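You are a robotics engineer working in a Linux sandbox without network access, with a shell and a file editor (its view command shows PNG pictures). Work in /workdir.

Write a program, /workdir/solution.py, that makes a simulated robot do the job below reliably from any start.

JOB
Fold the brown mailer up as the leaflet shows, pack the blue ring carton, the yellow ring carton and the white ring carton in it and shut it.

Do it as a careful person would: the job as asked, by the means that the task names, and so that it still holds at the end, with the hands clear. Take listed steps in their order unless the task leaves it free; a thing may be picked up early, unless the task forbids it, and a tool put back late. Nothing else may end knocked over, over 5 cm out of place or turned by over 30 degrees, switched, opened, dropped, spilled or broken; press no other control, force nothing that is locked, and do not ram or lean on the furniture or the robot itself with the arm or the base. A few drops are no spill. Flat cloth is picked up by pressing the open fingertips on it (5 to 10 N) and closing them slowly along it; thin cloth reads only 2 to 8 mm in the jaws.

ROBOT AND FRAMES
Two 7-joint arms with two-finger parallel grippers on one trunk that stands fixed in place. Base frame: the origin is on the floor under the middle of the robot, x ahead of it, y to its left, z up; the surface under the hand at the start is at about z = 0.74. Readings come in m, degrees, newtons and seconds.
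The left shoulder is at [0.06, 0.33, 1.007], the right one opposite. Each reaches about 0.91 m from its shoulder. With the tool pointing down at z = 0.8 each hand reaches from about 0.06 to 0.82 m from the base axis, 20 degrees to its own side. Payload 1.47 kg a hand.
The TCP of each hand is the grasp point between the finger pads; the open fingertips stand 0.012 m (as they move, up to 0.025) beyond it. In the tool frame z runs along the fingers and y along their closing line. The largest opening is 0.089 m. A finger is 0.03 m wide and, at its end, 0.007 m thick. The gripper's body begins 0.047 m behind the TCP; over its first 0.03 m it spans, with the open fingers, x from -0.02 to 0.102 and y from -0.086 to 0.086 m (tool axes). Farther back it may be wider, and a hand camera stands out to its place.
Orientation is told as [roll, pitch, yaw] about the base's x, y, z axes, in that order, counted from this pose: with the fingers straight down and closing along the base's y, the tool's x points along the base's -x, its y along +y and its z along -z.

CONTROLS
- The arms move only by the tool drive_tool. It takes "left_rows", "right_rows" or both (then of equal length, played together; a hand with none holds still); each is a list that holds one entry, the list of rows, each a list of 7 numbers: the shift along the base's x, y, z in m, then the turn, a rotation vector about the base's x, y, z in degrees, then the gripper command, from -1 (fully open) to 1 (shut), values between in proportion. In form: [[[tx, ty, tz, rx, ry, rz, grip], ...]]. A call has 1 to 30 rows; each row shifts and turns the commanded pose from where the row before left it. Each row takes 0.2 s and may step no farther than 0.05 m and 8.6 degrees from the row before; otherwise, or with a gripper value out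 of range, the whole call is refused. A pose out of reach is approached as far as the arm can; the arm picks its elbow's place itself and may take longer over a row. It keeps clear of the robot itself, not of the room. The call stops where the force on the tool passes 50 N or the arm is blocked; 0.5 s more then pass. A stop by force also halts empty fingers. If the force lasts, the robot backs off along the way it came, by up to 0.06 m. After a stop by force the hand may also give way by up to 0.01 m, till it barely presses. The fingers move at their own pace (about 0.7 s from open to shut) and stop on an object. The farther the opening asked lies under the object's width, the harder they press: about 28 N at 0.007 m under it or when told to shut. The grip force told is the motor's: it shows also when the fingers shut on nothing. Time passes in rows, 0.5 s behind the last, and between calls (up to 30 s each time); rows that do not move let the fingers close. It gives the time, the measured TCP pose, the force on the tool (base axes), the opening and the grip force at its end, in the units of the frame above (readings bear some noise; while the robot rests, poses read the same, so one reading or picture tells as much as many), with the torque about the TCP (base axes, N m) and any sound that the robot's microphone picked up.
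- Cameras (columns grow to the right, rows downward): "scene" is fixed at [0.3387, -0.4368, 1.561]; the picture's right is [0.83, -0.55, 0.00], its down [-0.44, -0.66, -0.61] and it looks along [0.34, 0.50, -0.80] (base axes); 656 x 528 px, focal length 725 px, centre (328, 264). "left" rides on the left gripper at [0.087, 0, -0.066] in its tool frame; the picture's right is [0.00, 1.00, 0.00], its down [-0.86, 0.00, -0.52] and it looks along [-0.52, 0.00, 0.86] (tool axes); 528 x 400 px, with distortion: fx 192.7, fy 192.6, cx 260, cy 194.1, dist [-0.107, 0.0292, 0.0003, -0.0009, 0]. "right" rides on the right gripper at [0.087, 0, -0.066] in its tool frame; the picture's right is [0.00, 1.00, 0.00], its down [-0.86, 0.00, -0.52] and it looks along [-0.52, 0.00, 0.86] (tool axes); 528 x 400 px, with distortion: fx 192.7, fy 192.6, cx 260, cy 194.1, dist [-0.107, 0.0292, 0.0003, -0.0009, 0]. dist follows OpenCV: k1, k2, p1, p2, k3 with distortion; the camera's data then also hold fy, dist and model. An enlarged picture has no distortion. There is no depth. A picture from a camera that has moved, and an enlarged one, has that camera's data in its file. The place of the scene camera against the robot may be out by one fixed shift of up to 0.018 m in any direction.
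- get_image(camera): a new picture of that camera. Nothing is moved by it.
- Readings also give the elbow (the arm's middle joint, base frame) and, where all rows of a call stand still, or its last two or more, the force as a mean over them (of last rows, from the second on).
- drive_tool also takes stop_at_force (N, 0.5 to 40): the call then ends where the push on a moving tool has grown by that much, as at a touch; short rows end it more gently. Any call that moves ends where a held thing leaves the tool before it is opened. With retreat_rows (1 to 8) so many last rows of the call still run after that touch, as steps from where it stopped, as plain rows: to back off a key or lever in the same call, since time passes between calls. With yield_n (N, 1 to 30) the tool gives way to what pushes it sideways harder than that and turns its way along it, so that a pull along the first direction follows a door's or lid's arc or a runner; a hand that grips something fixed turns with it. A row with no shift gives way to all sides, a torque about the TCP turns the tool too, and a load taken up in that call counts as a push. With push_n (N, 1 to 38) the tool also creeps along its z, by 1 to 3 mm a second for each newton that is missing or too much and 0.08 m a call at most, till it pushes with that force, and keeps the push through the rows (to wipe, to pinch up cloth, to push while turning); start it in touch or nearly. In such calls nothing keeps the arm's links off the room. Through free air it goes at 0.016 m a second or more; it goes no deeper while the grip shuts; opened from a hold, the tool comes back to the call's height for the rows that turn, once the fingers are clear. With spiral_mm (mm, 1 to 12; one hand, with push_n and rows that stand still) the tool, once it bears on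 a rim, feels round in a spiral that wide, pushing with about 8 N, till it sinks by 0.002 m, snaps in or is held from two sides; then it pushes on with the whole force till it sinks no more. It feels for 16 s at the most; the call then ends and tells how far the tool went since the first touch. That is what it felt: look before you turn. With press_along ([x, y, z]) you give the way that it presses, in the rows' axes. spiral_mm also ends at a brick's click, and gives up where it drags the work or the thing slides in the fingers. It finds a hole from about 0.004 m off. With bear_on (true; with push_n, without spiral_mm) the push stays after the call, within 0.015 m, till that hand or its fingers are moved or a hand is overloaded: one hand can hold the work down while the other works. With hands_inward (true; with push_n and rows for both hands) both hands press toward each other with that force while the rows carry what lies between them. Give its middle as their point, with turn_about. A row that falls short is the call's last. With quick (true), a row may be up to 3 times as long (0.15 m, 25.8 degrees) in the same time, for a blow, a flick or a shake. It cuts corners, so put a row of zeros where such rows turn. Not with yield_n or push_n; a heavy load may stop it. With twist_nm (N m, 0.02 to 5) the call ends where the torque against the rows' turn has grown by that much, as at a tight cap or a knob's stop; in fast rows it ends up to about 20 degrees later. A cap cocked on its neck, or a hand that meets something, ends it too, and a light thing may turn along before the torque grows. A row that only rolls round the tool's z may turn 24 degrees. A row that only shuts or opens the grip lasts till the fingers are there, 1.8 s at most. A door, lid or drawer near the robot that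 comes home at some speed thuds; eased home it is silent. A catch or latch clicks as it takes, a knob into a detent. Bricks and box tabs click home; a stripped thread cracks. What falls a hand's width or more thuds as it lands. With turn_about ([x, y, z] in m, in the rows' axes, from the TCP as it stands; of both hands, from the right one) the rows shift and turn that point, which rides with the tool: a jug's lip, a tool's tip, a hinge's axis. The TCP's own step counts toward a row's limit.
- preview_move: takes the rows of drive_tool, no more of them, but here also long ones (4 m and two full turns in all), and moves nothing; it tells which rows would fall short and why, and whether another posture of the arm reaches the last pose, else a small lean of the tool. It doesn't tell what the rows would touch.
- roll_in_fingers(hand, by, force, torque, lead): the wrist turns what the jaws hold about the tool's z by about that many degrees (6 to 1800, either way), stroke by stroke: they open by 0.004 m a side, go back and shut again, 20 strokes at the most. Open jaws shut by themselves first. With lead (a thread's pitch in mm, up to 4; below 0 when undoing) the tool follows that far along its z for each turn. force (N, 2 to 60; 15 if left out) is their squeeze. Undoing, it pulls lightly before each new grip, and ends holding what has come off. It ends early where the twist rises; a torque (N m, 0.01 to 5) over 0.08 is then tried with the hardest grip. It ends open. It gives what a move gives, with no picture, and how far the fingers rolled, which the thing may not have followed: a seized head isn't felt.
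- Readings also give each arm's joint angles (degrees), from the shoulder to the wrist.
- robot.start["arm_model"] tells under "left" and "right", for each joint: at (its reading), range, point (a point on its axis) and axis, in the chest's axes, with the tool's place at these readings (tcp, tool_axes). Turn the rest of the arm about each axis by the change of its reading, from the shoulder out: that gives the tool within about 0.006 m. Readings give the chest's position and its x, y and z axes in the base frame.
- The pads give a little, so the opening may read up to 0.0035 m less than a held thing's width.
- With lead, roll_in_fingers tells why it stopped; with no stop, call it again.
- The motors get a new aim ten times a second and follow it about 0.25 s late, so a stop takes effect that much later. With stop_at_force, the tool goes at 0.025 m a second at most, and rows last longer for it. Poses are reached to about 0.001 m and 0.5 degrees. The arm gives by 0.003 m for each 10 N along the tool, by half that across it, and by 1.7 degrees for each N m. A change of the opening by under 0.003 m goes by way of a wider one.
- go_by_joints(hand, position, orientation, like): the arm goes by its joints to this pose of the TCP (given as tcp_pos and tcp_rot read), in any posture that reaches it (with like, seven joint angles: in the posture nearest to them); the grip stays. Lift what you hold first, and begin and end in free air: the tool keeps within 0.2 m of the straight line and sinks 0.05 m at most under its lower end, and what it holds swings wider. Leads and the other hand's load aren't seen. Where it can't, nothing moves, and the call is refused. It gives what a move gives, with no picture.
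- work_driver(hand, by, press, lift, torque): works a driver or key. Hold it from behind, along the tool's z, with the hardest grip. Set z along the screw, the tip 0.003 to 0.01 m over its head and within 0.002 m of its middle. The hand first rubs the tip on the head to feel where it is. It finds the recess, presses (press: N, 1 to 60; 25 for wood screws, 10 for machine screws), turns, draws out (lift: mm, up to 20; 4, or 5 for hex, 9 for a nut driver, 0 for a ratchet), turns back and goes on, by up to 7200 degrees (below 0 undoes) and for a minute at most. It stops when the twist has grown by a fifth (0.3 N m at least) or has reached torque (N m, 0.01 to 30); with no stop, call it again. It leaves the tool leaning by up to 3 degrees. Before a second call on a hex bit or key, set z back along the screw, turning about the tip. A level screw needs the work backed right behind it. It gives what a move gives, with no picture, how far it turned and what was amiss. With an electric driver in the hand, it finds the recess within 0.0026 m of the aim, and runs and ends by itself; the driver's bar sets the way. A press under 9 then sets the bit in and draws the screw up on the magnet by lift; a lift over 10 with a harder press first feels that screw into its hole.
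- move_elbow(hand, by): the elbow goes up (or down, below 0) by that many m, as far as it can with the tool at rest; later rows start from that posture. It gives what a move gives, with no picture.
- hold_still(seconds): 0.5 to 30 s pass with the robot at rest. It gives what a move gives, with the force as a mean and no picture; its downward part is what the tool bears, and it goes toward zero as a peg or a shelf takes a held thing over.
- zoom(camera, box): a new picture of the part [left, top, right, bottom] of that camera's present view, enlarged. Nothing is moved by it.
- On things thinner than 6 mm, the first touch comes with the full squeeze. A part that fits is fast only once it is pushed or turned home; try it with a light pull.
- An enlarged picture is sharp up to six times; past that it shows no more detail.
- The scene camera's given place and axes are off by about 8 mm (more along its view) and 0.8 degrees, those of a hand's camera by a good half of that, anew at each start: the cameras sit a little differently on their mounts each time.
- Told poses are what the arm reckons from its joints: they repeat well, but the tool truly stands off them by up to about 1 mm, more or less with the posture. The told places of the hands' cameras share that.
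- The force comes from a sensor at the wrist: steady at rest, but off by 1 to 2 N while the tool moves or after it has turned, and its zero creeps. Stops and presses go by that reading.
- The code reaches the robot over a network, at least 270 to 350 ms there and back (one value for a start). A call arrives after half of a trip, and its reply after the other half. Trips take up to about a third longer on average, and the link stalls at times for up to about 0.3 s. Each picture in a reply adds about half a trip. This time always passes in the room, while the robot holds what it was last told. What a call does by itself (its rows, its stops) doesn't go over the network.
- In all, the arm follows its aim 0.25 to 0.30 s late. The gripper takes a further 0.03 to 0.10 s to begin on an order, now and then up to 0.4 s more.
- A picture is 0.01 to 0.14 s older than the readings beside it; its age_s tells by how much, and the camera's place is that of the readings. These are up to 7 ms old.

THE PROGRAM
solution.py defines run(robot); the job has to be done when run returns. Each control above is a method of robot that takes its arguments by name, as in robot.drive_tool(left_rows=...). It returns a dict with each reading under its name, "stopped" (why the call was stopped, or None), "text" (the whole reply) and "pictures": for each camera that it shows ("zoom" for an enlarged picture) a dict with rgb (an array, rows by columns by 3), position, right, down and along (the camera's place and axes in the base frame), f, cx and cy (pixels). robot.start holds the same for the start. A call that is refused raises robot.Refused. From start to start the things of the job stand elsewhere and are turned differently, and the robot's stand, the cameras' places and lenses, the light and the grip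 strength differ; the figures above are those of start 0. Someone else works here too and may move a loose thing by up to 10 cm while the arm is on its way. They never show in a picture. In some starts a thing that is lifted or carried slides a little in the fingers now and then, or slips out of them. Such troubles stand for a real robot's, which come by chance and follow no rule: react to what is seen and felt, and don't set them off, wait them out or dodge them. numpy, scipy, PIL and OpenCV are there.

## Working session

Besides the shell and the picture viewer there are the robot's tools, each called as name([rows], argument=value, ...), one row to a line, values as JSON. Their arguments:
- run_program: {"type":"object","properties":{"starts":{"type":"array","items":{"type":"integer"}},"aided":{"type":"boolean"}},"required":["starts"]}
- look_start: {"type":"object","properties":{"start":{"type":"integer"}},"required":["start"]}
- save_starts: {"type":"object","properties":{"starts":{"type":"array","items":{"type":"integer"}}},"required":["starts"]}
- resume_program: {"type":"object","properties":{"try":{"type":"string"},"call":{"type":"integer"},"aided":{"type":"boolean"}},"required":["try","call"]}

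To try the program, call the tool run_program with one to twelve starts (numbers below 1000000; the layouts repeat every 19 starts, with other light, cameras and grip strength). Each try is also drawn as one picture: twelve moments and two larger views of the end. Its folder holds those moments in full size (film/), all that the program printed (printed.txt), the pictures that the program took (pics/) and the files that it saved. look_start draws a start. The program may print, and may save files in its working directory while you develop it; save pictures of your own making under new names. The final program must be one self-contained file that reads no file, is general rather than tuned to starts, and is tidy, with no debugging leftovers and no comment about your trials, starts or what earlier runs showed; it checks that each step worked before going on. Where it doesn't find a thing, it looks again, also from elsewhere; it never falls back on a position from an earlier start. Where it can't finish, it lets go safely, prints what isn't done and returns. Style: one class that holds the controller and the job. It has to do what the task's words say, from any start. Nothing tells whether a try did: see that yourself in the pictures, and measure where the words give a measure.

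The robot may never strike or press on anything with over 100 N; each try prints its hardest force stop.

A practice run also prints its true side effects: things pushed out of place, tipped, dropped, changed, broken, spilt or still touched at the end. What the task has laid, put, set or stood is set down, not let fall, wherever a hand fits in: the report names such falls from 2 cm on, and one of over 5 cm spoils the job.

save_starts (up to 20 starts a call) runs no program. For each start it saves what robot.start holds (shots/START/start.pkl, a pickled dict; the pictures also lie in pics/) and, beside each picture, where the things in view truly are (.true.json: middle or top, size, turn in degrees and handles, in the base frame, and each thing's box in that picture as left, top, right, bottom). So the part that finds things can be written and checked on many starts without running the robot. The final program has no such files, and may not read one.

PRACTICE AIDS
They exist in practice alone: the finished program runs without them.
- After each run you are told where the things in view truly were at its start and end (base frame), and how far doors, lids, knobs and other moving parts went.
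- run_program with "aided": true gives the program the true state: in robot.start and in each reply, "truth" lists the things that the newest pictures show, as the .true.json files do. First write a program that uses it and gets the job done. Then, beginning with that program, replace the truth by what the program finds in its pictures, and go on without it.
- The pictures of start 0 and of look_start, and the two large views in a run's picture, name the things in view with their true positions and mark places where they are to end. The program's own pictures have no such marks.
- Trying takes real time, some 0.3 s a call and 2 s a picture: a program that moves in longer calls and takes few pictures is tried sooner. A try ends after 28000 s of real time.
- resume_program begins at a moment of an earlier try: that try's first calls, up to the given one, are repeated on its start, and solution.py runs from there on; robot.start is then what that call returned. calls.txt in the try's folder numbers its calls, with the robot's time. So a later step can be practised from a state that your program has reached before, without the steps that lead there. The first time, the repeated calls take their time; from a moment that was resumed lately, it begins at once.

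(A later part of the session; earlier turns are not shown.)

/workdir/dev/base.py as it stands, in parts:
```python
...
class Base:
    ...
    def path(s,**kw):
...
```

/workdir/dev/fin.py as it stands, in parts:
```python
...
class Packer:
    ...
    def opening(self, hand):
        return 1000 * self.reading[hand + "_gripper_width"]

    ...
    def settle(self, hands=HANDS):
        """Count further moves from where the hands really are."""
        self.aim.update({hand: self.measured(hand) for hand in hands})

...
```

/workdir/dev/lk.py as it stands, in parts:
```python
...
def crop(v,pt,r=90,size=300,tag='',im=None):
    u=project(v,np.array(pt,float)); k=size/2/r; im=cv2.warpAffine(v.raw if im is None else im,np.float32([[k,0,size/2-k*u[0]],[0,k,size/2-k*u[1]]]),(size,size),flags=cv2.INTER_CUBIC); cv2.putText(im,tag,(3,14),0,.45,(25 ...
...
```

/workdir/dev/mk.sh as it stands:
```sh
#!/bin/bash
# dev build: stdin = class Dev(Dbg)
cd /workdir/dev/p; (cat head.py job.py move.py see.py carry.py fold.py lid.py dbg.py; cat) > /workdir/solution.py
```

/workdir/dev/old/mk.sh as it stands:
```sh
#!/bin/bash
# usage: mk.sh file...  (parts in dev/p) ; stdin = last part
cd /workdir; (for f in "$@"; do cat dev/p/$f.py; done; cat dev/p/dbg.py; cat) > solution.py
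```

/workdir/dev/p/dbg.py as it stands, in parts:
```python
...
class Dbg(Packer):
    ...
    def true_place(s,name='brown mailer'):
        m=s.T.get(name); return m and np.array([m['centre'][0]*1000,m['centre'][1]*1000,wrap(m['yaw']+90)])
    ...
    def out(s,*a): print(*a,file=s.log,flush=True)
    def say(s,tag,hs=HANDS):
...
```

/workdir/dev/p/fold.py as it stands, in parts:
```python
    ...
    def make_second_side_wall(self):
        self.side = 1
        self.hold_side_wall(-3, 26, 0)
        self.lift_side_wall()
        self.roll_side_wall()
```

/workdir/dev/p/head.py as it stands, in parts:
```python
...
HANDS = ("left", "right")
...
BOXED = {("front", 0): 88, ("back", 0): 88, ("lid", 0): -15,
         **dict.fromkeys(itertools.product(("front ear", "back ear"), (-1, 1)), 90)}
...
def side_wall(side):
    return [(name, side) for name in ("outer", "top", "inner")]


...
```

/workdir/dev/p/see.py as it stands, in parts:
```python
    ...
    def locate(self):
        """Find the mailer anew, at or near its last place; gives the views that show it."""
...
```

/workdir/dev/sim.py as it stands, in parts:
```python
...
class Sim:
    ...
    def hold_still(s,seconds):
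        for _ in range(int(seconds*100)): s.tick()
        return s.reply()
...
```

```bash
cd /workdir/dev; cat > m215.py <<'E'
class Dev(Dbg):
    CHEAT=False
    def main(s):
        s.reading=s.robot.hold_still(seconds=0.5)
        for h in HANDS: s.aim[h][6]=s.opening(h)
        s.settle()
        s.robot.get_image(camera='left'); s.robot.get_image(camera='right')
        s.place=s.true_place(); s.edge=float(s.place[0]-88); s.work_y=70; s.side=-1
        s.folds={**BOXED,('top',-1):90,('outer',-1):90,('inner',-1):90}; s.firm=side_wall(1)+side_wall(-1)+[('base',0)]
        s.say('start'); s.locate()
        s.make_second_side_wall()
E
./mk.sh < m215.py
```

```text
(no output)
```

resume_program(try="057_start215", call=266, aided=true)

```text
start 215: the program ran to its end; ended at 655 s after 25 calls; force stops 1, the hardest at 51 N; side effects: mailer right dust is still touched; mailer right side is still touched; mailer right inner is still touched; mailer left side is still touched; mailer left inner is still touched; picture: runs/058_start215/film.png
truly, at the start (base frame, m): brown mailer middle [0.59, 0.048, 0.741], turned 55.0 degrees; blue ring carton middle [0.7, 0.361, 0.754], turned -112.0 degrees; brown mailer inside top [0.586, 0.05, 0.743], turned 55.0 degrees; yellow ring carton middle [0.53, 0.318, 0.754], turned 27.0 degrees; white ring carton middle [0.583, -0.233, 0.754], turned -174.0 degrees; brown mailer left back ear middle [0.454, -0.002, 0.741], turned to 0.0 degrees (shut 90.0, open 0.0); brown mailer left inner wall middle [0.485, -0.104, 0.741], turned to 0.0 degrees (shut 90.0, open 0.0); brown mailer left wall top middle [0.502, -0.079, 0.741], turned to 0.0 degrees (shut 90.0, open 0.0); brown mailer left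 lid wing middle [0.391, 0.058, 0.741], turned to 0.0 degrees (shut 90.0, open 0.0); brown mailer left outer wall middle [0.52, -0.054, 0.741], turned to -0.0 degrees (shut 90.0, open 0.0); brown mailer tuck flap middle [0.385, 0.189, 0.741], turned to -0.0 degrees (shut 90.0, open 0.0); brown mailer right lid wing middle [0.509, 0.23, 0.741], turned to 0.0 degrees (shut 90.0, open 0.0); brown mailer lid middle [0.451, 0.143, 0.741], turned to -0.0 degrees (shut 90.0, open 0.0); brown mailer back wall middle [0.52, 0.096, 0.741], turned to -0.0 degrees (shut 90.0, open 0.0); brown mailer left front ear middle [0.592, -0.097, 0.741], turned to -0.0 degrees (shut 90.0, open 0.0); brown mailer right back ear middle [0.588, 0.192, 0.741], turned to 0.0 degrees (shut 90.0, open 0.0)
truly, at the end (base frame, m): brown mailer middle [0.53, 0.072, 0.742], turned -91.0 degrees; blue ring carton middle [0.497, 0.425, 0.754], turned -180.0 degrees; brown mailer inside top [0.534, 0.072, 0.744], turned -91.0 degrees; yellow ring carton middle [0.497, 0.521, 0.754], turned 0.0 degrees; white ring carton middle [0.498, -0.316, 0.754], turned -180.0 degrees; brown mailer left wall top middle [0.532, 0.164, 0.798], turned to 83.5 degrees (shut 90.0, open 0.0); brown mailer right wall top middle [0.529, -0.019, 0.797], turned to 86.7 degrees (shut 90.0, open 0.0); brown mailer left inner wall middle [0.531, 0.161, 0.771], turned to 97.0 degrees (shut 90.0, open 0.0); brown mailer left outer wall middle [0.532, 0.168, 0.77], turned to 90.2 degrees (shut 90.0, open 0.0); brown mailer left back ear middle [0.567, 0.164, 0.771], turned to 89.7 degrees (shut 90.0, open 0.0); brown mailer right inner wall middle [0.529, -0.008, 0.772], turned to 74.6 degrees (shut 90.0, open 0.0); brown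 mailer right outer wall middle [0.529, -0.023, 0.77], turned to 90.5 degrees (shut 90.0, open 0.0); brown mailer right back ear middle [0.564, -0.02, 0.771], turned to 90.4 degrees (shut 90.0, open 0.0); brown mailer right front ear middle [0.496, -0.019, 0.77], turned to 91.2 degrees (shut 90.0, open 0.0); brown mailer right lid wing middle [0.592, -0.01, 0.857], turned to 98.3 degrees (shut 90.0, open 0.0); brown mailer left lid wing middle [0.614, 0.176, 0.85], turned to 0.0 degrees (shut 90.0, open 0.0)
truly, parts that move: brown mailer left back ear turns from 90 (shut) to 0 (open) degrees: 0 at the start, -8.3 to 154.8 on the way, 89.7 at the end; brown mailer left inner wall turns from 90 (shut) to 0 (open) degrees: 0 at the start, 0 to 118.4 on the way, 97 at the end; brown mailer left wall top turns from 90 (shut) to 0 (open) degrees: 0 at the start, 0 to 85.4 on the way, 83.5 at the end; brown mailer left lid wing turns from 90 (shut) to 0 (open) degrees: 0 at the start, 0 to 0 on the way, 0 at the end; brown mailer left outer wall turns from 90 (shut) to 0 (open) degrees: -0 at the start, -0 to 90.4 on the way, 90.2 at the end; brown mailer tuck flap turns from 90 (shut) to 0 (open) degrees: -0 at the start, -0.1 to 0.1 on the way, -0.1 at the end; brown mailer right lid wing turns from 90 (shut) to 0 (open) degrees: 0 at the start, 0 to 136.9 on the way, 98.3 at the end; brown mailer lid turns from 90 (shut) to 0 (open) degrees: -0 at the start, -33.6 to 7.2 on the way, -12 at the end
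```

```bash
cd /workdir; cat runs/058_start215/log.txt | cut -c1-250
```

```text
3 start t596 L(-199 -34 156)f(0 0 0)w30.0 R(201 -35 154)f(0 1 0)w29.6 M(0 0 1)0/0 Lfe=90 Lbe=89 Lo=90 Lt=84 Li=95 Rfe=85 Rbe=81 Rw=44 b(497 425 754 -90 0) y(497 521 754 90 0) w(498 -316 754 -90 0) 
  fit (533.2 67.9 -0.8) q0.49 err(3.2 -0.1 -0.8)
  fit (533.5 68.0 -0.0) q0.52 err(3.5 -0.0 -0.0)
  fit (533.5 68.0 0.0) q0.51 err(3.5 0.0 0.0)
  fit (533.5 68.0 0.0) q0.51 err(3.5 0.0 0.0)
  fit (533.5 68.0 -0.1) q0.53 err(3.5 -0.0 -0.1)
  fit (533.5 68.0 0.0) q0.51 err(3.5 0.0 0.0)
  fit (533.5 68.0 -0.0) q0.52 err(3.5 -0.0 -0.0)
  fit (533.2 67.9 -0.8) q0.48 err(3.2 -0.1 -0.8)
  fit (533.5 68.0 -0.0) q0.52 err(3.5 -0.0 -0.0)
  fit (576.4 80.4 68.0) q0.12 err(46.4 12.4 68.0)
  fit (533.2 67.9 -0.8) q0.49 err(3.2 -0.1 -0.8)
6 locate+2:lookouts t602 L(-200 -35 250)f(0 0 0)w30.0 R(202 -35 251)f(0 0 0)w29.6 
8 locate+2:lookouts t608 L(-153 -100 250)f(-1 0 -1)w30.0 
11 locate+2:lookouts t618 R(188 -100 250)f(0 0 1)w29.6 lid=-12 
  fit (531.7 67.7 -1.2) q0.65 err(1.7 -0.3 -1.2)
  fit (531.7 67.7 -1.2) q0.65 err(1.7 -0.3 -1.2)
  fit (531.7 67.7 -1.2) q0.65 err(1.7 -0.3 -1.2)
  fit (531.7 67.6 -1.2) q0.66 err(1.7 -0.4 -1.2)
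  fit (531.7 67.7 -1.2) q0.65 err(1.7 -0.3 -1.2)
  fit (531.7 67.7 -1.2) q0.65 err(1.7 -0.3 -1.2)
  fit (531.7 67.7 -1.2) q0.65 err(1.7 -0.3 -1.2)
  fit (531.7 67.7 -1.2) q0.65 err(1.7 -0.3 -1.2)
  fit (569.6 78.3 70.1) q0.18 err(39.6 10.3 70.1)
  fit (570.7 78.0 70.0) q0.22 err(40.7 10.0 70.0)
  fit (533.2 67.9 -1.7) q0.68 err(3.2 -0.1 -1.7)
15 hold_side_wall+1:travel t627 L(-97 -3 80)f(0 0 0)w36.0 M(0 -3 1)2/0 F=88 B=84 
16 hold_side_wall+1:travel t630 L(-97 -3 26)f(0 0 0)w36.0 
17 hold_side_wall+2 t632 L(-92 -2 26)f(0 0 0)w9.6 M(0 -5 2)1/0 Li=96 
18 hold_side_wall+5:shift t633 L(-92 -2 26)f(0 -1 2)w9.6 M(-1 -5 1)1/0 
19 lift_side_wall+5:travel t636 R(264 -3 70)f(0 0 0)w59.5 
20 lift_side_wall+5:travel t639 R(264 -3 5)f(0 0 0)w59.5 M(-1 -6 1)1/0 
21 lift_side_wall+6 t641 L(-96 -3 28)f(0 0 0)w9.6 M(-2 -6 14)-0/7 
22 lift_side_wall+7 t643 R(249 -3 8)f(3 0 0)w59.2 M(-4 -6 13)-0/7 
23 lift_side_wall+8 t647 L(-93 -2 26)f(-1 1 2)w9.6 R(140 -3 84)f(2 0 0)w59.5 M(-1 -6 2)-0/0 Rfe=89 Rbe=89 Ro=85 Rt=5 Ri=4 Rw=79 
24 roll_side_wall+3 t650 R(81 -2 58)f(1 0 3)w63.2 M(-2 -5 1)1/0 Rfe=90 Rbe=90 Ro=90 Rt=36 Ri=13 Rw=137 
25 roll_side_wall+4 t655 R(85 7 43)f(5 -2 4)w14.8 M(-4 -3 2)1/1 Rfe=91 Rt=87 Ri=73 Rw=99  <in row 21 (right hand): the force on the tool passed its limit at 51 N (the readin>
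EXC [('main', 1394), ('make_second_side_wall', 1161), ('roll_side_wall', 1104), ('move', 1336), ('move', 444)] RuntimeError('stopped in row 21 (right hand): the force on the tool passed its limit at 51 N (the readings are from after the stop); the co
25 END t655 L(-96 -1 27)f(-3 2 3)w9.6 R(85 7 43)f(5 -2 4)w14.8 
FOLDS {'F': 88, 'B': 84, 'lid': -12, 'tuck': 0, 'Lfe': 90, 'Lbe': 90, 'Lo': 90, 'Lt': 84, 'Li': 97, 'Lw': 0, 'Rfe': 91, 'Rbe': 90, 'Ro': 90, 'Rt': 87, 'Ri': 73, 'Rw': 99}
```

```bash
cd /workdir; python - <<'E'
from PIL import Image, ImageDraw
fs=['runs/057_start215/pics/%s.png'%n for n in '161_right 182_right 208_right 229_right 268_right 311_right'.split()]
im=Image.new('RGB',(528*3,400*2))
for i,f in enumerate(fs):
    a=Image.open(f).convert('RGB').point(lambda v:min(255,int(v*1.6))); ImageDraw.Draw(a).text((3,3),f[5:],fill=(255,255,0)); im.paste(a,(i%3*528,i//3*400))
im.save('view/f215b.png')
E
grep -n "get_image\|go_by" runs/057_start215/calls.txt | sed -n 40,75p | tr '\n' ';'; echo; grep -h -o "Rw=[0-9-]*" runs/055_start1*/log.txt | head -0; for r in runs/05[25]_start*; do echo -n "$r: "; sed -n '1,/== pack the blue/p' $r/log.txt | grep "Rw=" | sed -E 's/^[0-9]+ ([^ ]+) .*(Rw=[0-9-]+).*/\1 \2/' | tr '\n' ';'; echo; done
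```

```text
105:105 233.5 s go_by_joints;128:128 286.2 s get_image;129:129 286.7 s get_image;147:147 326.9 s get_image;148:148 327.3 s get_image;150:150 337.0 s go_by_joints;157:157 350.0 s go_by_joints;170:170 378.1 s get_image;171:171 378.6 s get_image;189:189 421.2 s get_image;190:190 421.7 s get_image;197:197 438.7 s go_by_joints;226:226 501.3 s get_image;228:228 509.5 s go_by_joints;238:238 531.8 s get_image;265:265 593.9 s get_image;266:266 594.4 s get_image;289:289 647.1 s get_image;290:290 647.6 s get_image;307:307 688.7 s get_image;308:308 689.1 s get_image;324:324 724.7 s get_image;325:325 725.1 s get_image;350:350 782.7 s get_image;351:351 783.2 s get_image;375:375 841.4 s get_image;376:376 841.8 s get_image;
runs/052_start105: raise_back_wall+11:press Rw=15;raise_back_wall+12 Rw=12;raise_back_wall+13 Rw=9;
runs/052_start106: raise_back_wall+9:shift Rw=1;raise_back_wall+11:press Rw=14;raise_back_wall+12 Rw=13;raise_back_wall+13 Rw=9;
runs/052_start107: raise_back_wall+9:shift Rw=1;raise_back_wall+11:press Rw=15;raise_back_wall+12 Rw=13;raise_back_wall+13 Rw=9;
runs/052_start108: raise_back_wall+9:shift Rw=1;raise_back_wall+11:press Rw=14;raise_back_wall+11:press Rw=15;raise_back_wall+12 Rw=12;raise_back_wall+13 Rw=9;
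runs/052_start109: raise_back_wall+9:shift Rw=1;raise_back_wall+11:press Rw=14;raise_back_wall+11:press Rw=15;raise_back_wall+12 Rw=12;raise_back_wall+13 Rw=9;
runs/052_start110: raise_back_wall+9:shift Rw=2;raise_back_wall+11:press Rw=13;raise_back_wall+11:press Rw=15;raise_back_wall+12 Rw=13;raise_back_wall+13 Rw=10;
runs/052_start111: raise_back_wall+9:shift Rw=1;raise_back_wall+11:press Rw=15;raise_back_wall+12 Rw=12;raise_back_wall+13 Rw=8;
runs/052_start112: raise_back_wall+9:shift Rw=2;raise_back_wall+11:press Rw=15;raise_back_wall+12 Rw=13;raise_back_wall+13 Rw=9;
runs/052_start113: raise_back_wall+11:press Rw=15;raise_back_wall+12 Rw=13;raise_back_wall+13 Rw=9;
runs/052_start114: raise_back_wall+9:shift Rw=1;raise_back_wall+11:press Rw=15;raise_back_wall+12 Rw=12;raise_back_wall+13 Rw=9;
runs/052_start115: raise_back_wall+11:press Rw=15;raise_back_wall+12 Rw=12;raise_back_wall+13 Rw=9;raise_back_wall+14:overbend Rw=10;raise_back_wall+16 Rw=9;
runs/052_start122: raise_back_wall+9:shift Rw=1;raise_back_wall+11:press Rw=13;raise_back_wall+11:press Rw=14;raise_back_wall+12 Rw=12;raise_back_wall+13 Rw=9;
runs/055_start125: raise_back_wall+9:shift Rw=1;raise_back_wall+11:press Rw=13;raise_back_wall+11:press Rw=14;raise_back_wall+12 Rw=12;raise_back_wall+13 Rw=9;
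runs/055_start128: raise_back_wall+9:shift Rw=1;raise_back_wall+11:press Rw=13;raise_back_wall+11:press Rw=15;raise_back_wall+12 Rw=12;raise_back_wall+13 Rw=9;fold_ears+7 Rw=7;
runs/055_start131: raise_back_wall+9:shift Rw=1;raise_back_wall+11:press Rw=14;raise_back_wall+11:press Rw=16;raise_back_wall+12 Rw=12;raise_back_wall+13 Rw=9;
runs/055_start133: raise_back_wall+9:shift Rw=1;raise_back_wall+11:press Rw=14;raise_back_wall+11:press Rw=16;raise_back_wall+12 Rw=12;raise_back_wall+13 Rw=9;
runs/055_start134: raise_back_wall+10:travel Rw=1;raise_back_wall+11:press Rw=15;raise_back_wall+12 Rw=12;raise_back_wall+13 Rw=9;
runs/055_start135: raise_back_wall+11:press Rw=14;raise_back_wall+11:press Rw=15;raise_back_wall+12 Rw=12;raise_back_wall+13 Rw=9;
runs/055_start136: raise_back_wall+11:press Rw=15;raise_back_wall+11:press Rw=16;raise_back_wall+12 Rw=13;raise_back_wall+13 Rw=9;
runs/055_start137: raise_back_wall+11:press Rw=14;raise_back_wall+11:press Rw=16;raise_back_wall+12 Rw=13;raise_back_wall+13 Rw=9;
runs/055_start138: raise_back_wall+9:shift Rw=1;raise_back_wall+11:press Rw=15;raise_back_wall+12 Rw=12;raise_back_wall+13 Rw=9;
runs/055_start139: raise_back_wall+9:shift Rw=1;raise_back_wall+11:press Rw=14;raise_back_wall+11:press Rw=15;raise_back_wall+12 Rw=13;raise_back_wall+13 Rw=9;
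runs/055_start140: raise_back_wall+11:press Rw=15;raise_back_wall+12 Rw=13;raise_back_wall+13 Rw=9;
runs/055_start142: raise_back_wall+9:shift Rw=1;raise_back_wall+11:press Rw=15;raise_back_wall+11:press Rw=17;raise_back_wall+12 Rw=12;raise_back_wall+13 Rw=9;
```

View /workdir/view/f215b.png

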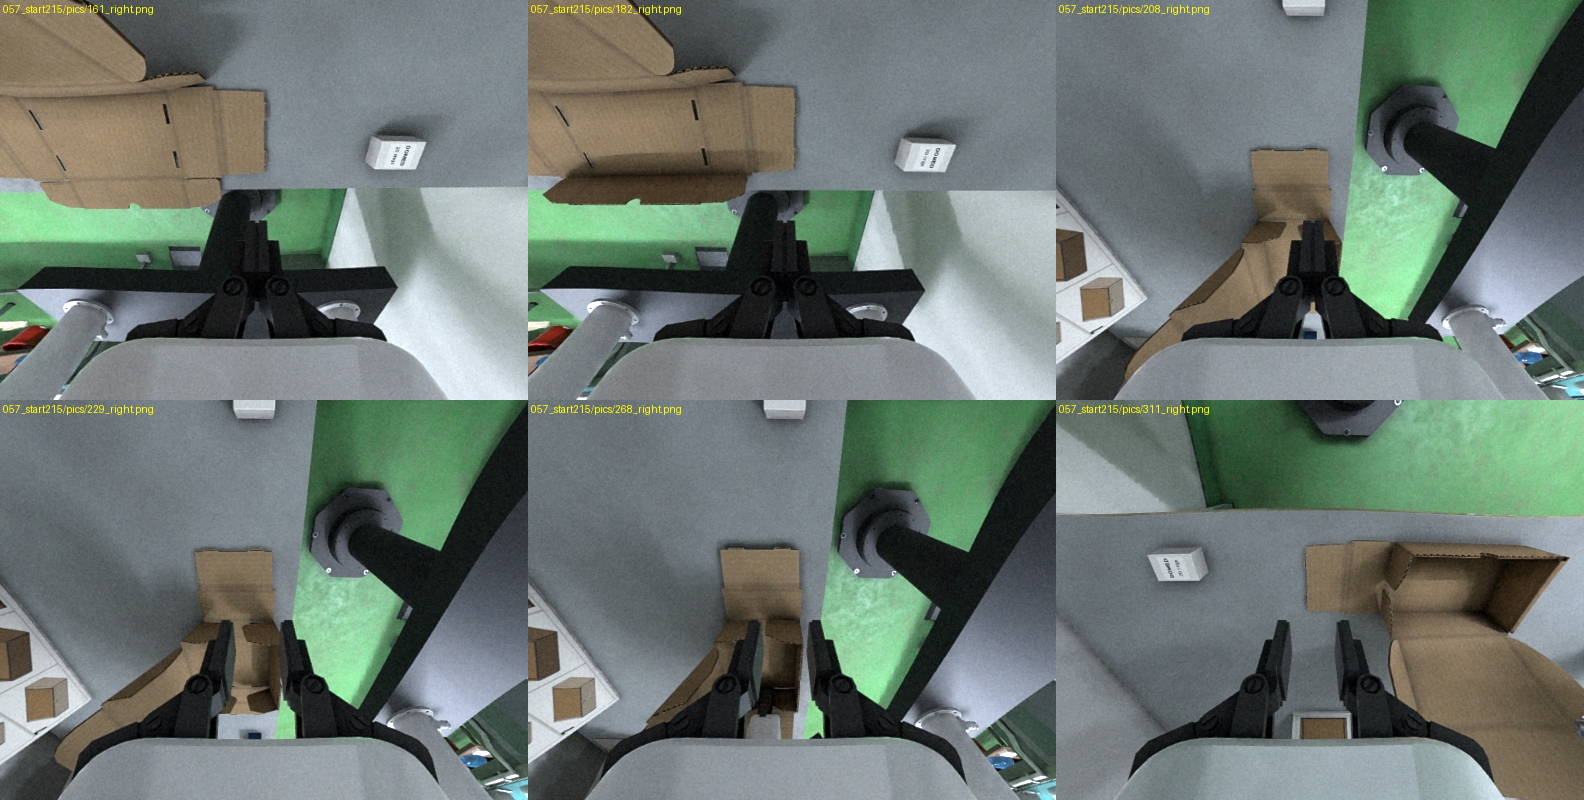

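```bash
cd /workdir/dev; cat > mnop.py <<'E'
class Dev(Dbg):
    def main(s):
        s.reading=s.robot.hold_still(seconds=0.5)
        for h in HANDS: s.aim[h][6]=s.opening(h)
        s.settle()
        for c in ('left','right','scene'): s.robot.get_image(camera=c)
        s.place=s.true_place(); s.say('start'); s.out({k:v for k,v in s.reading.items() if 'joint' in k or 'elbow' in k or 'rot' in k})
E
./mk.sh < mnop.py
```

```text
(no output)
```

resume_program(try="057_start215", call=234, aided=true)

```text
start 215: the program ran to its end; ended at 525 s after 4 calls; force stops 0; side effects: mailer is still touched; mailer right front ear is still touched; mailer left front ear is still touched; mailer right back ear is still touched; mailer left back ear is still touched; mailer right side is still touched; picture: runs/059_start215/film.png
truly, at the start (base frame, m): brown mailer middle [0.59, 0.048, 0.741], turned 55.0 degrees; blue ring carton middle [0.7, 0.361, 0.754], turned -112.0 degrees; brown mailer inside top [0.586, 0.05, 0.743], turned 55.0 degrees; yellow ring carton middle [0.53, 0.318, 0.754], turned 27.0 degrees; white ring carton middle [0.583, -0.233, 0.754], turned -174.0 degrees; brown mailer left back ear middle [0.454, -0.002, 0.741], turned to 0.0 degrees (shut 90.0, open 0.0); brown mailer left inner wall middle [0.485, -0.104, 0.741], turned to 0.0 degrees (shut 90.0, open 0.0); brown mailer left wall top middle [0.502, -0.079, 0.741], turned to 0.0 degrees (shut 90.0, open 0.0); brown mailer left lid wing middle [0.391, 0.058, 0.741], turned to 0.0 degrees (shut 90.0, open 0.0); brown mailer left outer wall middle [0.52, -0.054, 0.741], turned to -0.0 degrees (shut 90.0, open 0.0); brown mailer tuck flap middle [0.385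, 0.189, 0.741], turned to -0.0 degrees (shut 90.0, open 0.0); brown mailer right lid wing middle [0.509, 0.23, 0.741], turned to 0.0 degrees (shut 90.0, open 0.0); brown mailer lid middle [0.451, 0.143, 0.741], turned to -0.0 degrees (shut 90.0, open 0.0); brown mailer back wall middle [0.52, 0.096, 0.741], turned to -0.0 degrees (shut 90.0, open 0.0); brown mailer left front ear middle [0.592, -0.097, 0.741], turned to -0.0 degrees (shut 90.0, open 0.0); brown mailer right back ear middle [0.588, 0.192, 0.741], turned to 0.0 degrees (shut 90.0, open 0.0)
truly, at the end (base frame, m): brown mailer middle [0.529, 0.066, 0.743], turned -89.0 degrees; blue ring carton middle [0.497, 0.425, 0.754], turned -180.0 degrees; brown mailer inside top [0.533, 0.066, 0.744], turned -89.0 degrees; brown mailer left outer wall middle [0.527, 0.185, 0.76], turned to 32.3 degrees (shut 90.0, open 0.0); brown mailer right front ear middle [0.497, -0.028, 0.768], turned to 89.6 degrees (shut 90.0, open 0.0); brown mailer left back ear middle [0.563, 0.158, 0.774], turned to 90.2 degrees (shut 90.0, open 0.0); brown mailer left front ear middle [0.494, 0.157, 0.771], turned to 90.1 degrees (shut 90.0, open 0.0); brown mailer right back ear middle [0.566, -0.027, 0.771], turned to 89.6 degrees (shut 90.0, open 0.0); brown mailer right outer wall middle [0.531, -0.058, 0.742], turned to 1.1 degrees (shut 90.0, open 0.0); brown mailer left wall top middle [0.526, 0.211, 0.777], turned to 1.2 degrees (shut 90.0, open 0.0); brown mailer right wall top middle [0.531, -0.089, 0.742], turned to 0.0 degrees (shut 90.0, open 0.0); brown mailer left inner wall middle [0.526, 0.235, 0.794], turned to 1.3 degrees (shut 90.0, open 0.0); brown mailer right inner wall middle [0.532, -0.119, 0.742],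 turned to -0.0 degrees (shut 90.0, open 0.0); brown mailer front wall middle [0.47, 0.064, 0.77], turned to 88.3 degrees (shut 90.0, open 0.0); brown mailer back wall middle [0.59, 0.066, 0.77], turned to 81.8 degrees (shut 90.0, open 0.0); brown mailer right lid wing middle [0.601, -0.032, 0.855], turned to 51.3 degrees (shut 90.0, open 0.0)
truly, parts that move: brown mailer left back ear turns from 90 (shut) to 0 (open) degrees: 0 at the start, -8.3 to 154.8 on the way, 90.2 at the end; brown mailer left inner wall turns from 90 (shut) to 0 (open) degrees: 0 at the start, 0 to 6.1 on the way, 1.3 at the end; brown mailer left wall top turns from 90 (shut) to 0 (open) degrees: 0 at the start, 0 to 7 on the way, 1.2 at the end; brown mailer left lid wing turns from 90 (shut) to 0 (open) degrees: 0 at the start, 0 to 0 on the way, 0 at the end; brown mailer left outer wall turns from 90 (shut) to 0 (open) degrees: -0 at the start, -0 to 83.9 on the way, 32.3 at the end; brown mailer tuck flap turns from 90 (shut) to 0 (open) degrees: -0 at the start, -0.1 to 0.1 on the way, -0.1 at the end; brown mailer right lid wing turns from 90 (shut) to 0 (open) degrees: 0 at the start, 0 to 111.7 on the way, 51.3 at the end; brown mailer lid turns from 90 (shut) to 0 (open) degrees: -0 at the start, -33.6 to 7.2 on the way, -11.7 at the end
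```

```bash
cd /workdir; cat runs/059_start215/log.txt | cut -c1-450; ls runs/059_start215/pics | tail -8; sed -n 195,240p runs/057_start215/calls.txt | tr '\n' ';'
```

```text
4 start t523 L(-92 3 12)f(-1 1 0)w2.9 R(89 -2 2)f(1 -3 21)w10.4 M(0 0 3)0/1 F=88 B=82 Lfe=90 Lbe=90 Lo=32 Lt=1 Li=1 Rfe=90 Rbe=90 Ro=1 Rw=51 b(497 425 754 -90 0) y(497 521 754 90 0) w(498 -316 754 -90 0) 
{'left_tcp_rot': [0.3, -0.4, 0.8], 'left_joint angles': [-18.7, 29.6, 40.0, 120.4, -30.4, 39.9, -137.7], 'left_elbow': [0.2411, 0.3561, 1.242], 'right_tcp_rot': [0.6, -0.5, 0.9], 'right_joint angles': [23.8, 33.0, 10.1, 107.4, -8.2, 39.6, -142.3], 'right_elbow': [0.2419, -0.2399, 1.225]}
4 END t523 L(-92 3 12)f(-1 1 0)w2.9 R(89 -2 2)f(1 -3 21)w10.4 
FOLDS {'F': 88, 'B': 82, 'Lfe': 90, 'Lbe': 90, 'Lo': 32, 'Lt': 1, 'Li': 1, 'Rfe': 90, 'Rbe': 90, 'Ro': 1, 'Rt': 0, 'Ri': 0, 'Rw': 51}
280_left.json
280_left.png
281_right.json
281_right.png
282_scene.json
282_scene.png
195 431.1 s drive_tool;196 432.4 s drive_tool;197 438.7 s go_by_joints;198 440.5 s drive_tool;199 444.0 s drive_tool;200 445.8 s drive_tool;201 447.4 s drive_tool;202 451.3 s drive_tool;203 453.6 s drive_tool;204 455.7 s drive_tool;205 460.1 s drive_tool;206 461.5 s drive_tool;207 467.6 s drive_tool;208 470.0 s drive_tool;209 471.9 s drive_tool;210 473.5 s drive_tool;211 475.1 s drive_tool;212 476.6 s drive_tool;213 478.6 s drive_tool;214 480.5 s drive_tool;215 483.9 s drive_tool;216 486.2 s drive_tool;217 487.6 s drive_tool;218 489.1 s drive_tool;219 491.1 s drive_tool;220 492.6 s drive_tool;221 494.0 s drive_tool;222 495.8 s drive_tool;223 497.1 s drive_tool;224 498.5 s drive_tool;225 500.9 s drive_tool;226 501.3 s get_image;227 503.2 s drive_tool;228 509.5 s go_by_joints;229 511.5 s drive_tool;230 514.9 s drive_tool;231 516.3 s drive_tool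;232 519.0 s drive_tool;233 520.6 s drive_tool;234 522.0 s drive_tool;235 528.0 s drive_tool;236 529.6 s drive_tool;237 531.5 s drive_tool;238 531.8 s get_image;239 534.7 s drive_tool;240 540.4 s drive_tool;
```

```bash
cd /workdir; python - <<'E'
from PIL import Image, ImageDraw
import glob,os,json
rows=[]
for r in ('057_start215','057_start214','057_start216','057_start211'):
    fs=sorted(glob.glob(f'runs/{r}/pics/*.png'))
    ns=[os.path.basename(f)[:-4] for f in fs]
    i=[k for k in range(2,len(ns)-1) if ns[k].endswith('right') and ns[k-1].endswith('right') and int(ns[k][:3])>150 and ns[k+1].endswith('left')][0]
    rows.append([fs[i-3],fs[i-1],fs[i],fs[i+1]])
im=Image.new('RGB',(400*4,300*4))
for j,row in enumerate(rows):
  for i,f in enumerate(row):
    a=Image.open(f).convert('RGB').point(lambda v:min(255,int(v*1.7)))
    a=a.crop((30,150,350,390) if i<3 else (0,100,320,340)).resize((400,300),Image.BICUBIC); ImageDraw.Draw(a).text((3,3),f[5:],fill=(255,255,0)); im.paste(a,(i*400,j*300))
im.save('view/f215c.png')
E
```

```text
(no output)
```

View /workdir/view/f215c.png

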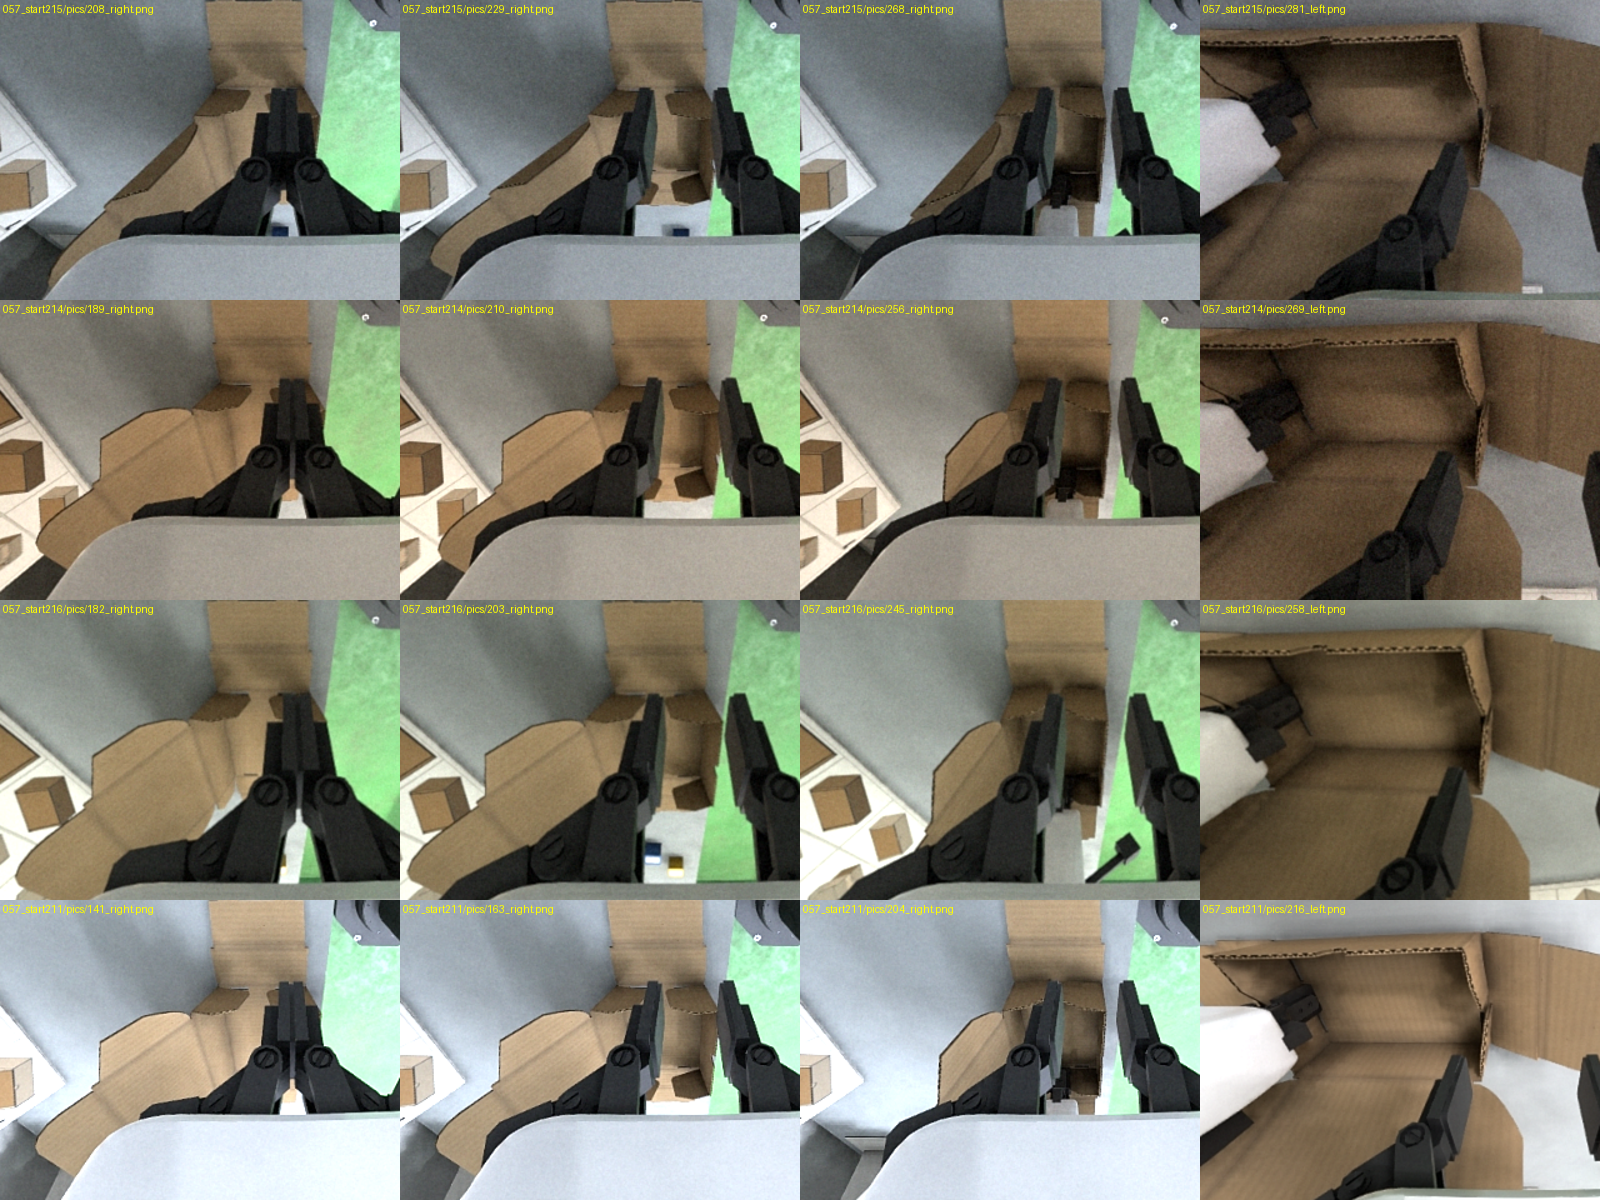

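```bash
cd /workdir; for n in 128 131; do sed -n '/== fold the right ears/,/== raise and roll the left/p' runs/055_start$n/log.txt | cut -c1-130; done; grep -n "def hand_boxes" -A12 dev/p/head.py; grep -n "def tool_axes" -B12 -A45 dev/p/head.py | sed -n 1,75p; for r in runs/05[25]_start*; do sed -n '1,/== fold the left ears/p' $r/log.txt | grep -o " B=[0-9]*\| lid=[0-9-]*" | tail -4 | tr -d '\n'; echo -n " | "; done
```

```text
== fold the right ears in 116
117 hold_front_wall+1:travel t282 L(-201 -27 154)f(0 0 0) M(0 1 1)-0/0 
119 hold_front_wall+1:travel t291 L(-55 -67 75)f(1 1 -1)w50.0 
120 hold_front_wall+1:travel t294 L(-55 -66 24)f(0 0 0)w50.0 
121 hold_front_wall+2 t296 L(-55 -57 24)f(0 0 0)w2.8 M(0 1 2)-0/0 F=89 B=77 
122 hold_front_wall+3:pinch t297 L(-55 -57 25)f(0 0 0)w2.8 M(0 2 2)-0/0 
123 hold_front_wall+4:shift t298 L(-55 -56 24)f(-1 -2 6)w2.8 
124 fold_ears+5:travel t300 R(201 -34 155)f(0 0 0) 
126 fold_ears+5:travel t306 R(158 105 69)f(0 0 0) 
127 fold_ears+6 t307 R(138 105 18)f(0 0 0) 
128 fold_ears+7 t312 R(71 48 24)f(0 -1 0) M(-1 3 1)-0/0 B=67 Rbe=155 Rw=7 
129 fold_ears+9 t316 R(170 28 69)f(0 0 0) M(0 3 2)-0/0 Rbe=80 
130 fold_ears+5:travel t318 R(160 -105 74)f(0 0 0) 
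131 fold_ears+6 t320 R(139 -105 24)f(0 0 0) 
132 fold_ears+7 t324 R(76 -35 24)f(1 1 0) M(0 3 1)-0/0 Rfe=164 
133 fold_ears+9 t327 R(173 -28 73)f(0 0 0) M(0 3 2)-0/0 Rfe=85 
134 fold_ears+10:let_go t328 L(-55 -56 25)f(0 0 0)w2.8 
135 fold_ears+10:let_go t329 L(-55 -56 25)f(0 0 -1)w30.1 M(0 3 1)-0/0 F=74 
136 fold_ears+10:let_go t331 L(-55 -56 85)f(0 0 0)w30.1 
137 confirm+3:inspect t333 L(-201 -26 155)f(0 0 0)w30.1 R(201 -34 154)f(0 0 0) 
  fit (516.9 19.8 0.9) q0.98 err(-0.1 0.8 -0.1)
  fold ('back ear', 1) 80 true 79.8
  fold ('front ear', 1) 80 true 85.2
== fold the left ears in 139
140 hold_front_wall+1:travel t336 R(54 -66 75)f(0 0 0)w50.4 M(1 0 1)0/0 
141 hold_front_wall+1:travel t340 R(54 -66 24)f(0 0 0)w50.0 
142 hold_front_wall+2 t341 R(55 -57 25)f(0 0 0)w2.8 M(2 1 2)0/0 F=89 
143 hold_front_wall+3:pinch t342 R(55 -57 25)f(0 0 0)w2.8 
144 hold_front_wall+4:shift t344 R(55 -57 24)f(1 -1 4)w2.8 M(2 1 1)0/0 
145 fold_ears+5:travel t347 L(-157 105 70)f(0 0 0) B=68 
146 fold_ears+6 t349 L(-138 106 19)f(0 0 0) 
147 fold_ears+7 t354 L(-71 48 25)f(0 -1 0) M(2 2 2)-1/0 Lbe=156 
148 fold_ears+9 t358 L(-170 29 68)f(0 0 0) M(2 1 1)0/0 Lbe=80 
149 fold_ears+5:travel t359 L(-160 -105 75)f(0 0 0) B=66 
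150 fold_ears+6 t361 L(-140 -105 24)f(0 0 0) 
151 fold_ears+7 t366 L(-76 -35 24)f(0 1 1) Lfe=161 
152 fold_ears+9 t369 L(-172 -28 74)f(0 0 0) Lfe=87 
153 fold_ears+10:let_go t371 R(55 -57 26)f(0 0 1)w2.8 M(2 1 2)0/1 
154 fold_ears+10:let_go t372 R(55 -57 25)f(0 0 0)w30.1 M(2 1 2)0/0 F=74 
155 fold_ears+10:let_go t373 R(55 -58 85)f(0 0 0)w30.1 M(2 1 1)0/0 
156 confirm+3:inspect t376 L(-200 -27 155)f(1 0 0) R(202 -34 156)f(0 0 0)w30.1 
  fit (517.8 18.2 1.0) q0.96 err(-0.2 0.2 -0.0)
  fold ('back ear', -1) 100 true 80.3
  fold ('front ear', -1) 80 true 87.0
== raise and roll the left side wall 158
== fold the right ears in 134
135 hold_front_wall+1:travel t301 L(-201 -27 156)f(0 0 0) M(1 0 1)-0/0 
137 hold_front_wall+1:travel t310 L(-55 -66 75)f(0 1 0)w50.0 
138 hold_front_wall+1:travel t313 L(-55 -66 25)f(0 0 0)w50.0 
139 hold_front_wall+2 t314 L(-55 -57 24)f(0 -1 0)w2.9 M(1 0 2)-0/0 F=90 B=78 
140 hold_front_wall+3:pinch t316 L(-55 -57 25)f(0 0 0)w2.9 M(1 1 2)-0/0 
141 hold_front_wall+4:shift t317 L(-55 -57 25)f(-2 -1 6)w2.9 M(1 1 1)-0/0 
142 fold_ears+5:travel t318 R(202 -33 155)f(1 0 -2) M(2 1 2)-0/0 
144 fold_ears+5:travel t323 R(158 105 67)f(1 0 -1) M(2 1 1)-0/0 
145 fold_ears+6 t325 R(137 105 19)f(1 1 -1) M(2 1 2)-0/0 
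146 fold_ears+7 t330 R(71 48 24)f(1 -1 0) M(2 1 1)-0/0 B=66 Rbe=157 
147 fold_ears+9 t333 R(171 28 69)f(1 0 -1) M(2 1 2)-0/0 Rbe=81 
148 fold_ears+5:travel t335 R(160 -105 74)f(1 0 -1) M(2 1 1)-0/0 
149 fold_ears+6 t336 R(140 -105 24)f(1 0 -1) M(2 1 2)-0/0 
150 fold_ears+7 t340 R(75 -35 24)f(1 1 -1) M(2 1 1)-0/0 Rfe=164 
151 fold_ears+9 t343 R(172 -28 74)f(1 0 -1) M(2 1 2)-0/0 Rfe=85 
152 fold_ears+10:let_go t344 L(-55 -56 26)f(0 0 0)w2.9 
153 fold_ears+10:let_go t345 L(-55 -56 26)f(0 0 -1)w30.1 M(2 2 1)-0/0 F=74 
154 fold_ears+10:let_go t347 L(-55 -56 86)f(0 0 0)w30.1 
155 confirm+3:inspect t349 L(-201 -27 155)f(0 0 0)w30.1 R(202 -33 156)f(1 0 -1) 
  fit (468.7 2.0 0.6) q0.97 err(-0.3 1.0 -0.4)
  fold ('back ear', 1) 80 true 81.1
  fold ('front ear', 1) 80 true 85.3
== fold the left ears in 157
158 hold_front_wall+1:travel t353 R(55 -67 74)f(2 0 -1)w49.7 M(1 0 1)0/0 
159 hold_front_wall+1:travel t356 R(55 -66 24)f(0 0 0)w50.0 
160 hold_front_wall+2 t357 R(55 -57 24)f(0 0 0)w2.9 M(2 0 2)0/0 F=90 B=67 
161 hold_front_wall+3:pinch t359 R(55 -58 24)f(0 0 0)w2.9 M(1 -1 2)0/0 
162 hold_front_wall+4:shift t360 R(55 -58 24)f(1 -2 7)w2.9 M(1 -1 1)0/0 
163 fold_ears+5:travel t362 L(-158 106 68)f(0 0 -1) M(1 0 1)0/0 
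164 fold_ears+6 t364 L(-138 106 19)f(0 0 0) 
165 fold_ears+7 t368 L(-71 49 24)f(0 -1 0) B=66 Lbe=158 
166 fold_ears+9 t372 L(-170 29 69)f(0 0 0) Lbe=81 
167 fold_ears+5:travel t374 L(-160 -104 74)f(0 0 0) 
168 fold_ears+6 t376 L(-139 -103 24)f(0 0 0) 
169 fold_ears+7 t380 L(-75 -34 24)f(0 1 0) Lfe=160 
170 fold_ears+9 t383 L(-173 -27 74)f(0 0 0) Lfe=85 
171 fold_ears+10:let_go t384 R(55 -57 25)f(0 0 0)w2.9 M(1 0 2)0/0 
172 fold_ears+10:let_go t386 R(54 -57 24)f(0 0 0)w30.1 M(1 1 2)0/0 F=74 
173 fold_ears+10:let_go t387 R(55 -57 85)f(0 0 0)w30.1 M(1 1 1)0/0 
174 confirm+3:inspect t389 L(-200 -27 155)f(1 0 0) R(202 -32 155)f(0 0 0)w30.1 
  fit (470.1 3.0 1.1) q0.89 err(0.1 2.0 0.1)
  fold ('back ear', -1) 80 true 81.3
  fold ('front ear', -1) 80 true 85.1
== raise and roll the left side wall 176
254:def hand_boxes(opening):
255-    """Opposite corners of boxes round the fingers, their links, the body and the camera (tool axes, from the fingertips)."""
256-    half = opening / 2
257-    return np.array([((-16, half, -50), (16, half + 8, 0)), ((-16, -half - 8, -50), (16, -half, 0)),
258-                     ((-16, -half - 48, -90), (16, half + 48, -50)),
259-                     ((-57, -50, -300), (40, 50, -73)), ((40, -18, -130), (112, 18, -90))])
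260-
261-
262-def hits(pose, points):
263-    """How many of the points a hand at this pose would touch, or nearly."""
264-    local = (points - pose[:3]) @ tool_axes(pose)
265-    return sum(((local > low - 2) & (local < high + 2)).all(1).sum() for low, high in hand_boxes(pose[6]))
266-
221-    for level in (corners, corners * (1, 1, 0)):
222-        starts = project(view, placed(level, places, floor))[:, :, None]
223-        edges = np.roll(starts, -1, 1) - starts
224-        pixels = starts + np.linspace(0.07, 0.93, 7)[:, None] * edges
225-        outward = edges[..., ::-1] * (-1, 1) / np.linalg.norm(edges + 1e-9, axis=-1, keepdims=True)
226-        drops = [sample(tones, pixels - gap * outward) - sample(tones, pixels + gap * outward, 1) for gap in (1.2, 2.5)]
227-        steps.append(sum(drops).mean(2) / 2)
228-        middles.append(pixels)
229-    facing = ((middles[1] - middles[0]) * outward).sum(3).mean(2) > 0
230-    return np.where(facing, (1 - sides) * steps[0] + sides * steps[1], steps[0]).mean(1)
231-
232-
233:def tool_axes(pose):
234-    return rotation([-pose[5], pose[4], 0], 1) @ rotation([0, 0, 1], pose[3]) @ DOWN
235-
236-
237-def pose_from(tip, axes, like):
238-    """The pose with these tool axes; its yaw is counted on from that of like, whose opening it keeps."""
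239-    up = -axes[:, 2]
240-    lean = np.degrees(up[:2] / np.sinc(np.arccos(min(up[2], 1)) / np.pi))
241-    level = rotation([lean[1], -lean[0], 0], 1) @ axes
242-    return np.r_[tip, like[3] + wrap(np.degrees(np.arctan2(-level[1, 0], -level[0, 0])) - like[3]), lean, like[6]]
243-
244-
245-def tip_length(opening):
246-    """How far the fingertips stand beyond the TCP."""
247-    return np.sqrt(55.0 ** 2 - (opening / 2 - 9) ** 2) - 30
248-
249-
250-def tcp_of(pose):
251-    return pose[:3] - tool_axes(pose)[:, 2] * tip_length(pose[6])
252-
253-
254-def hand_boxes(opening):
255-    """Opposite corners of boxes round the fingers, their links, the body and the camera (tool axes, from the fingertips)."""
256-    half = opening / 2
257-    return np.array([((-16, half, -50), (16, half + 8, 0)), ((-16, -half - 8, -50), (16, -half, 0)),
258-                     ((-16, -half - 48, -90), (16, half + 48, -50)),
259-                     ((-57, -50, -300), (40, 50, -73)), ((40, -18, -130), (112, 18, -90))])
260-
261-
262-def hits(pose, points):
263-    """How many of the points a hand at this pose would touch, or nearly."""
264-    local = (points - pose[:3]) @ tool_axes(pose)
265-    return sum(((local > low - 2) & (local < high + 2)).all(1).sum() for low, high in hand_boxes(pose[6]))
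266-
267-
268-def row_between(start, end):
269-    """The row of drive_tool that leads from one pose to the next."""
270-    turn = Rotation.from_matrix(tool_axes(end) @ tool_axes(start).T).as_rotvec(degrees=True)
271-    return np.r_[(tcp_of(end) - tcp_of(start)) / 1000, turn, np.clip(1 - 2 * end[6] / OPEN, -1, 1)].tolist()
272-
273-
274-def above(pose, height):
275-    return pose + [0, 0, height, 0, 0, 0, 0]
276-
277-
278-def at_least(pose, z):
 B=80 lid=-13 B=77 B=67 |  lid=-12 B=78 B=76 B=67 |  B=79 lid=-11 B=75 B=65 |  lid=-14 B=78 B=67 B=68 |  lid=-12 B=77 B=65 B=66 |  lid=-14 B=76 B=67 B=68 |  lid=-12 B=76 B=65 B=66 |  lid=-13 B=79 B=76 B=66 |  lid=-12 B=75 B=66 B=67 |  B=80 lid=-13 B=77 B=66 |  B=77 B=76 B=75 B=69 |  B=79 lid=-10 B=75 B=64 |  lid=-12 B=77 B=66 B=67 |  B=80 lid=-12 B=77 B=67 |  B=81 lid=-14 B=78 B=66 |  B=79 B=77 B=67 B=68 |  B=77 B=76 B=72 B=73 |  lid=-13 B=76 B=66 B=67 |  lid=-13 B=77 B=66 B=67 |  lid=-13 B=77 B=66 B=67 |  lid=-13 B=76 B=66 B=67 |  lid=-11 B=76 B=65 B=66 |  lid=-12 B=76 B=66 B=66 |  lid=-14 B=80 B=77 B=67 | 
```

```bash
cd /workdir; python - <<'E'
from PIL import Image, ImageDraw
import glob,os,json
rows=[]
for r in ('057_start215','057_start214','057_start216'):
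    fs=sorted(glob.glob(f'runs/{r}/pics/*.png'))
    ns=[os.path.basename(f)[:-4] for f in fs]
    i=[k for k in range(2,len(ns)-1) if ns[k].endswith('right') and ns[k-1].endswith('right') and int(ns[k][:3])>150 and ns[k+1].endswith('left')][0]
    rows.append([fs[i-7],fs[i-6],fs[i-5]])
im=Image.new('RGB',(400*3,300*3))
for j,row in enumerate(rows):
  for i,f in enumerate(row):
    a=Image.open(f).convert('RGB').point(lambda v:min(255,int(v*1.5)))
    a=(a.crop((0,0,320,240)) if 'right' in f else a).resize((400,300),Image.BICUBIC); ImageDraw.Draw(a).text((3,3),f[5:],fill=(255,255,0)); im.paste(a,(i*400,j*300))
im.save('view/f215d.png')
E
```

```text
(no output)
```

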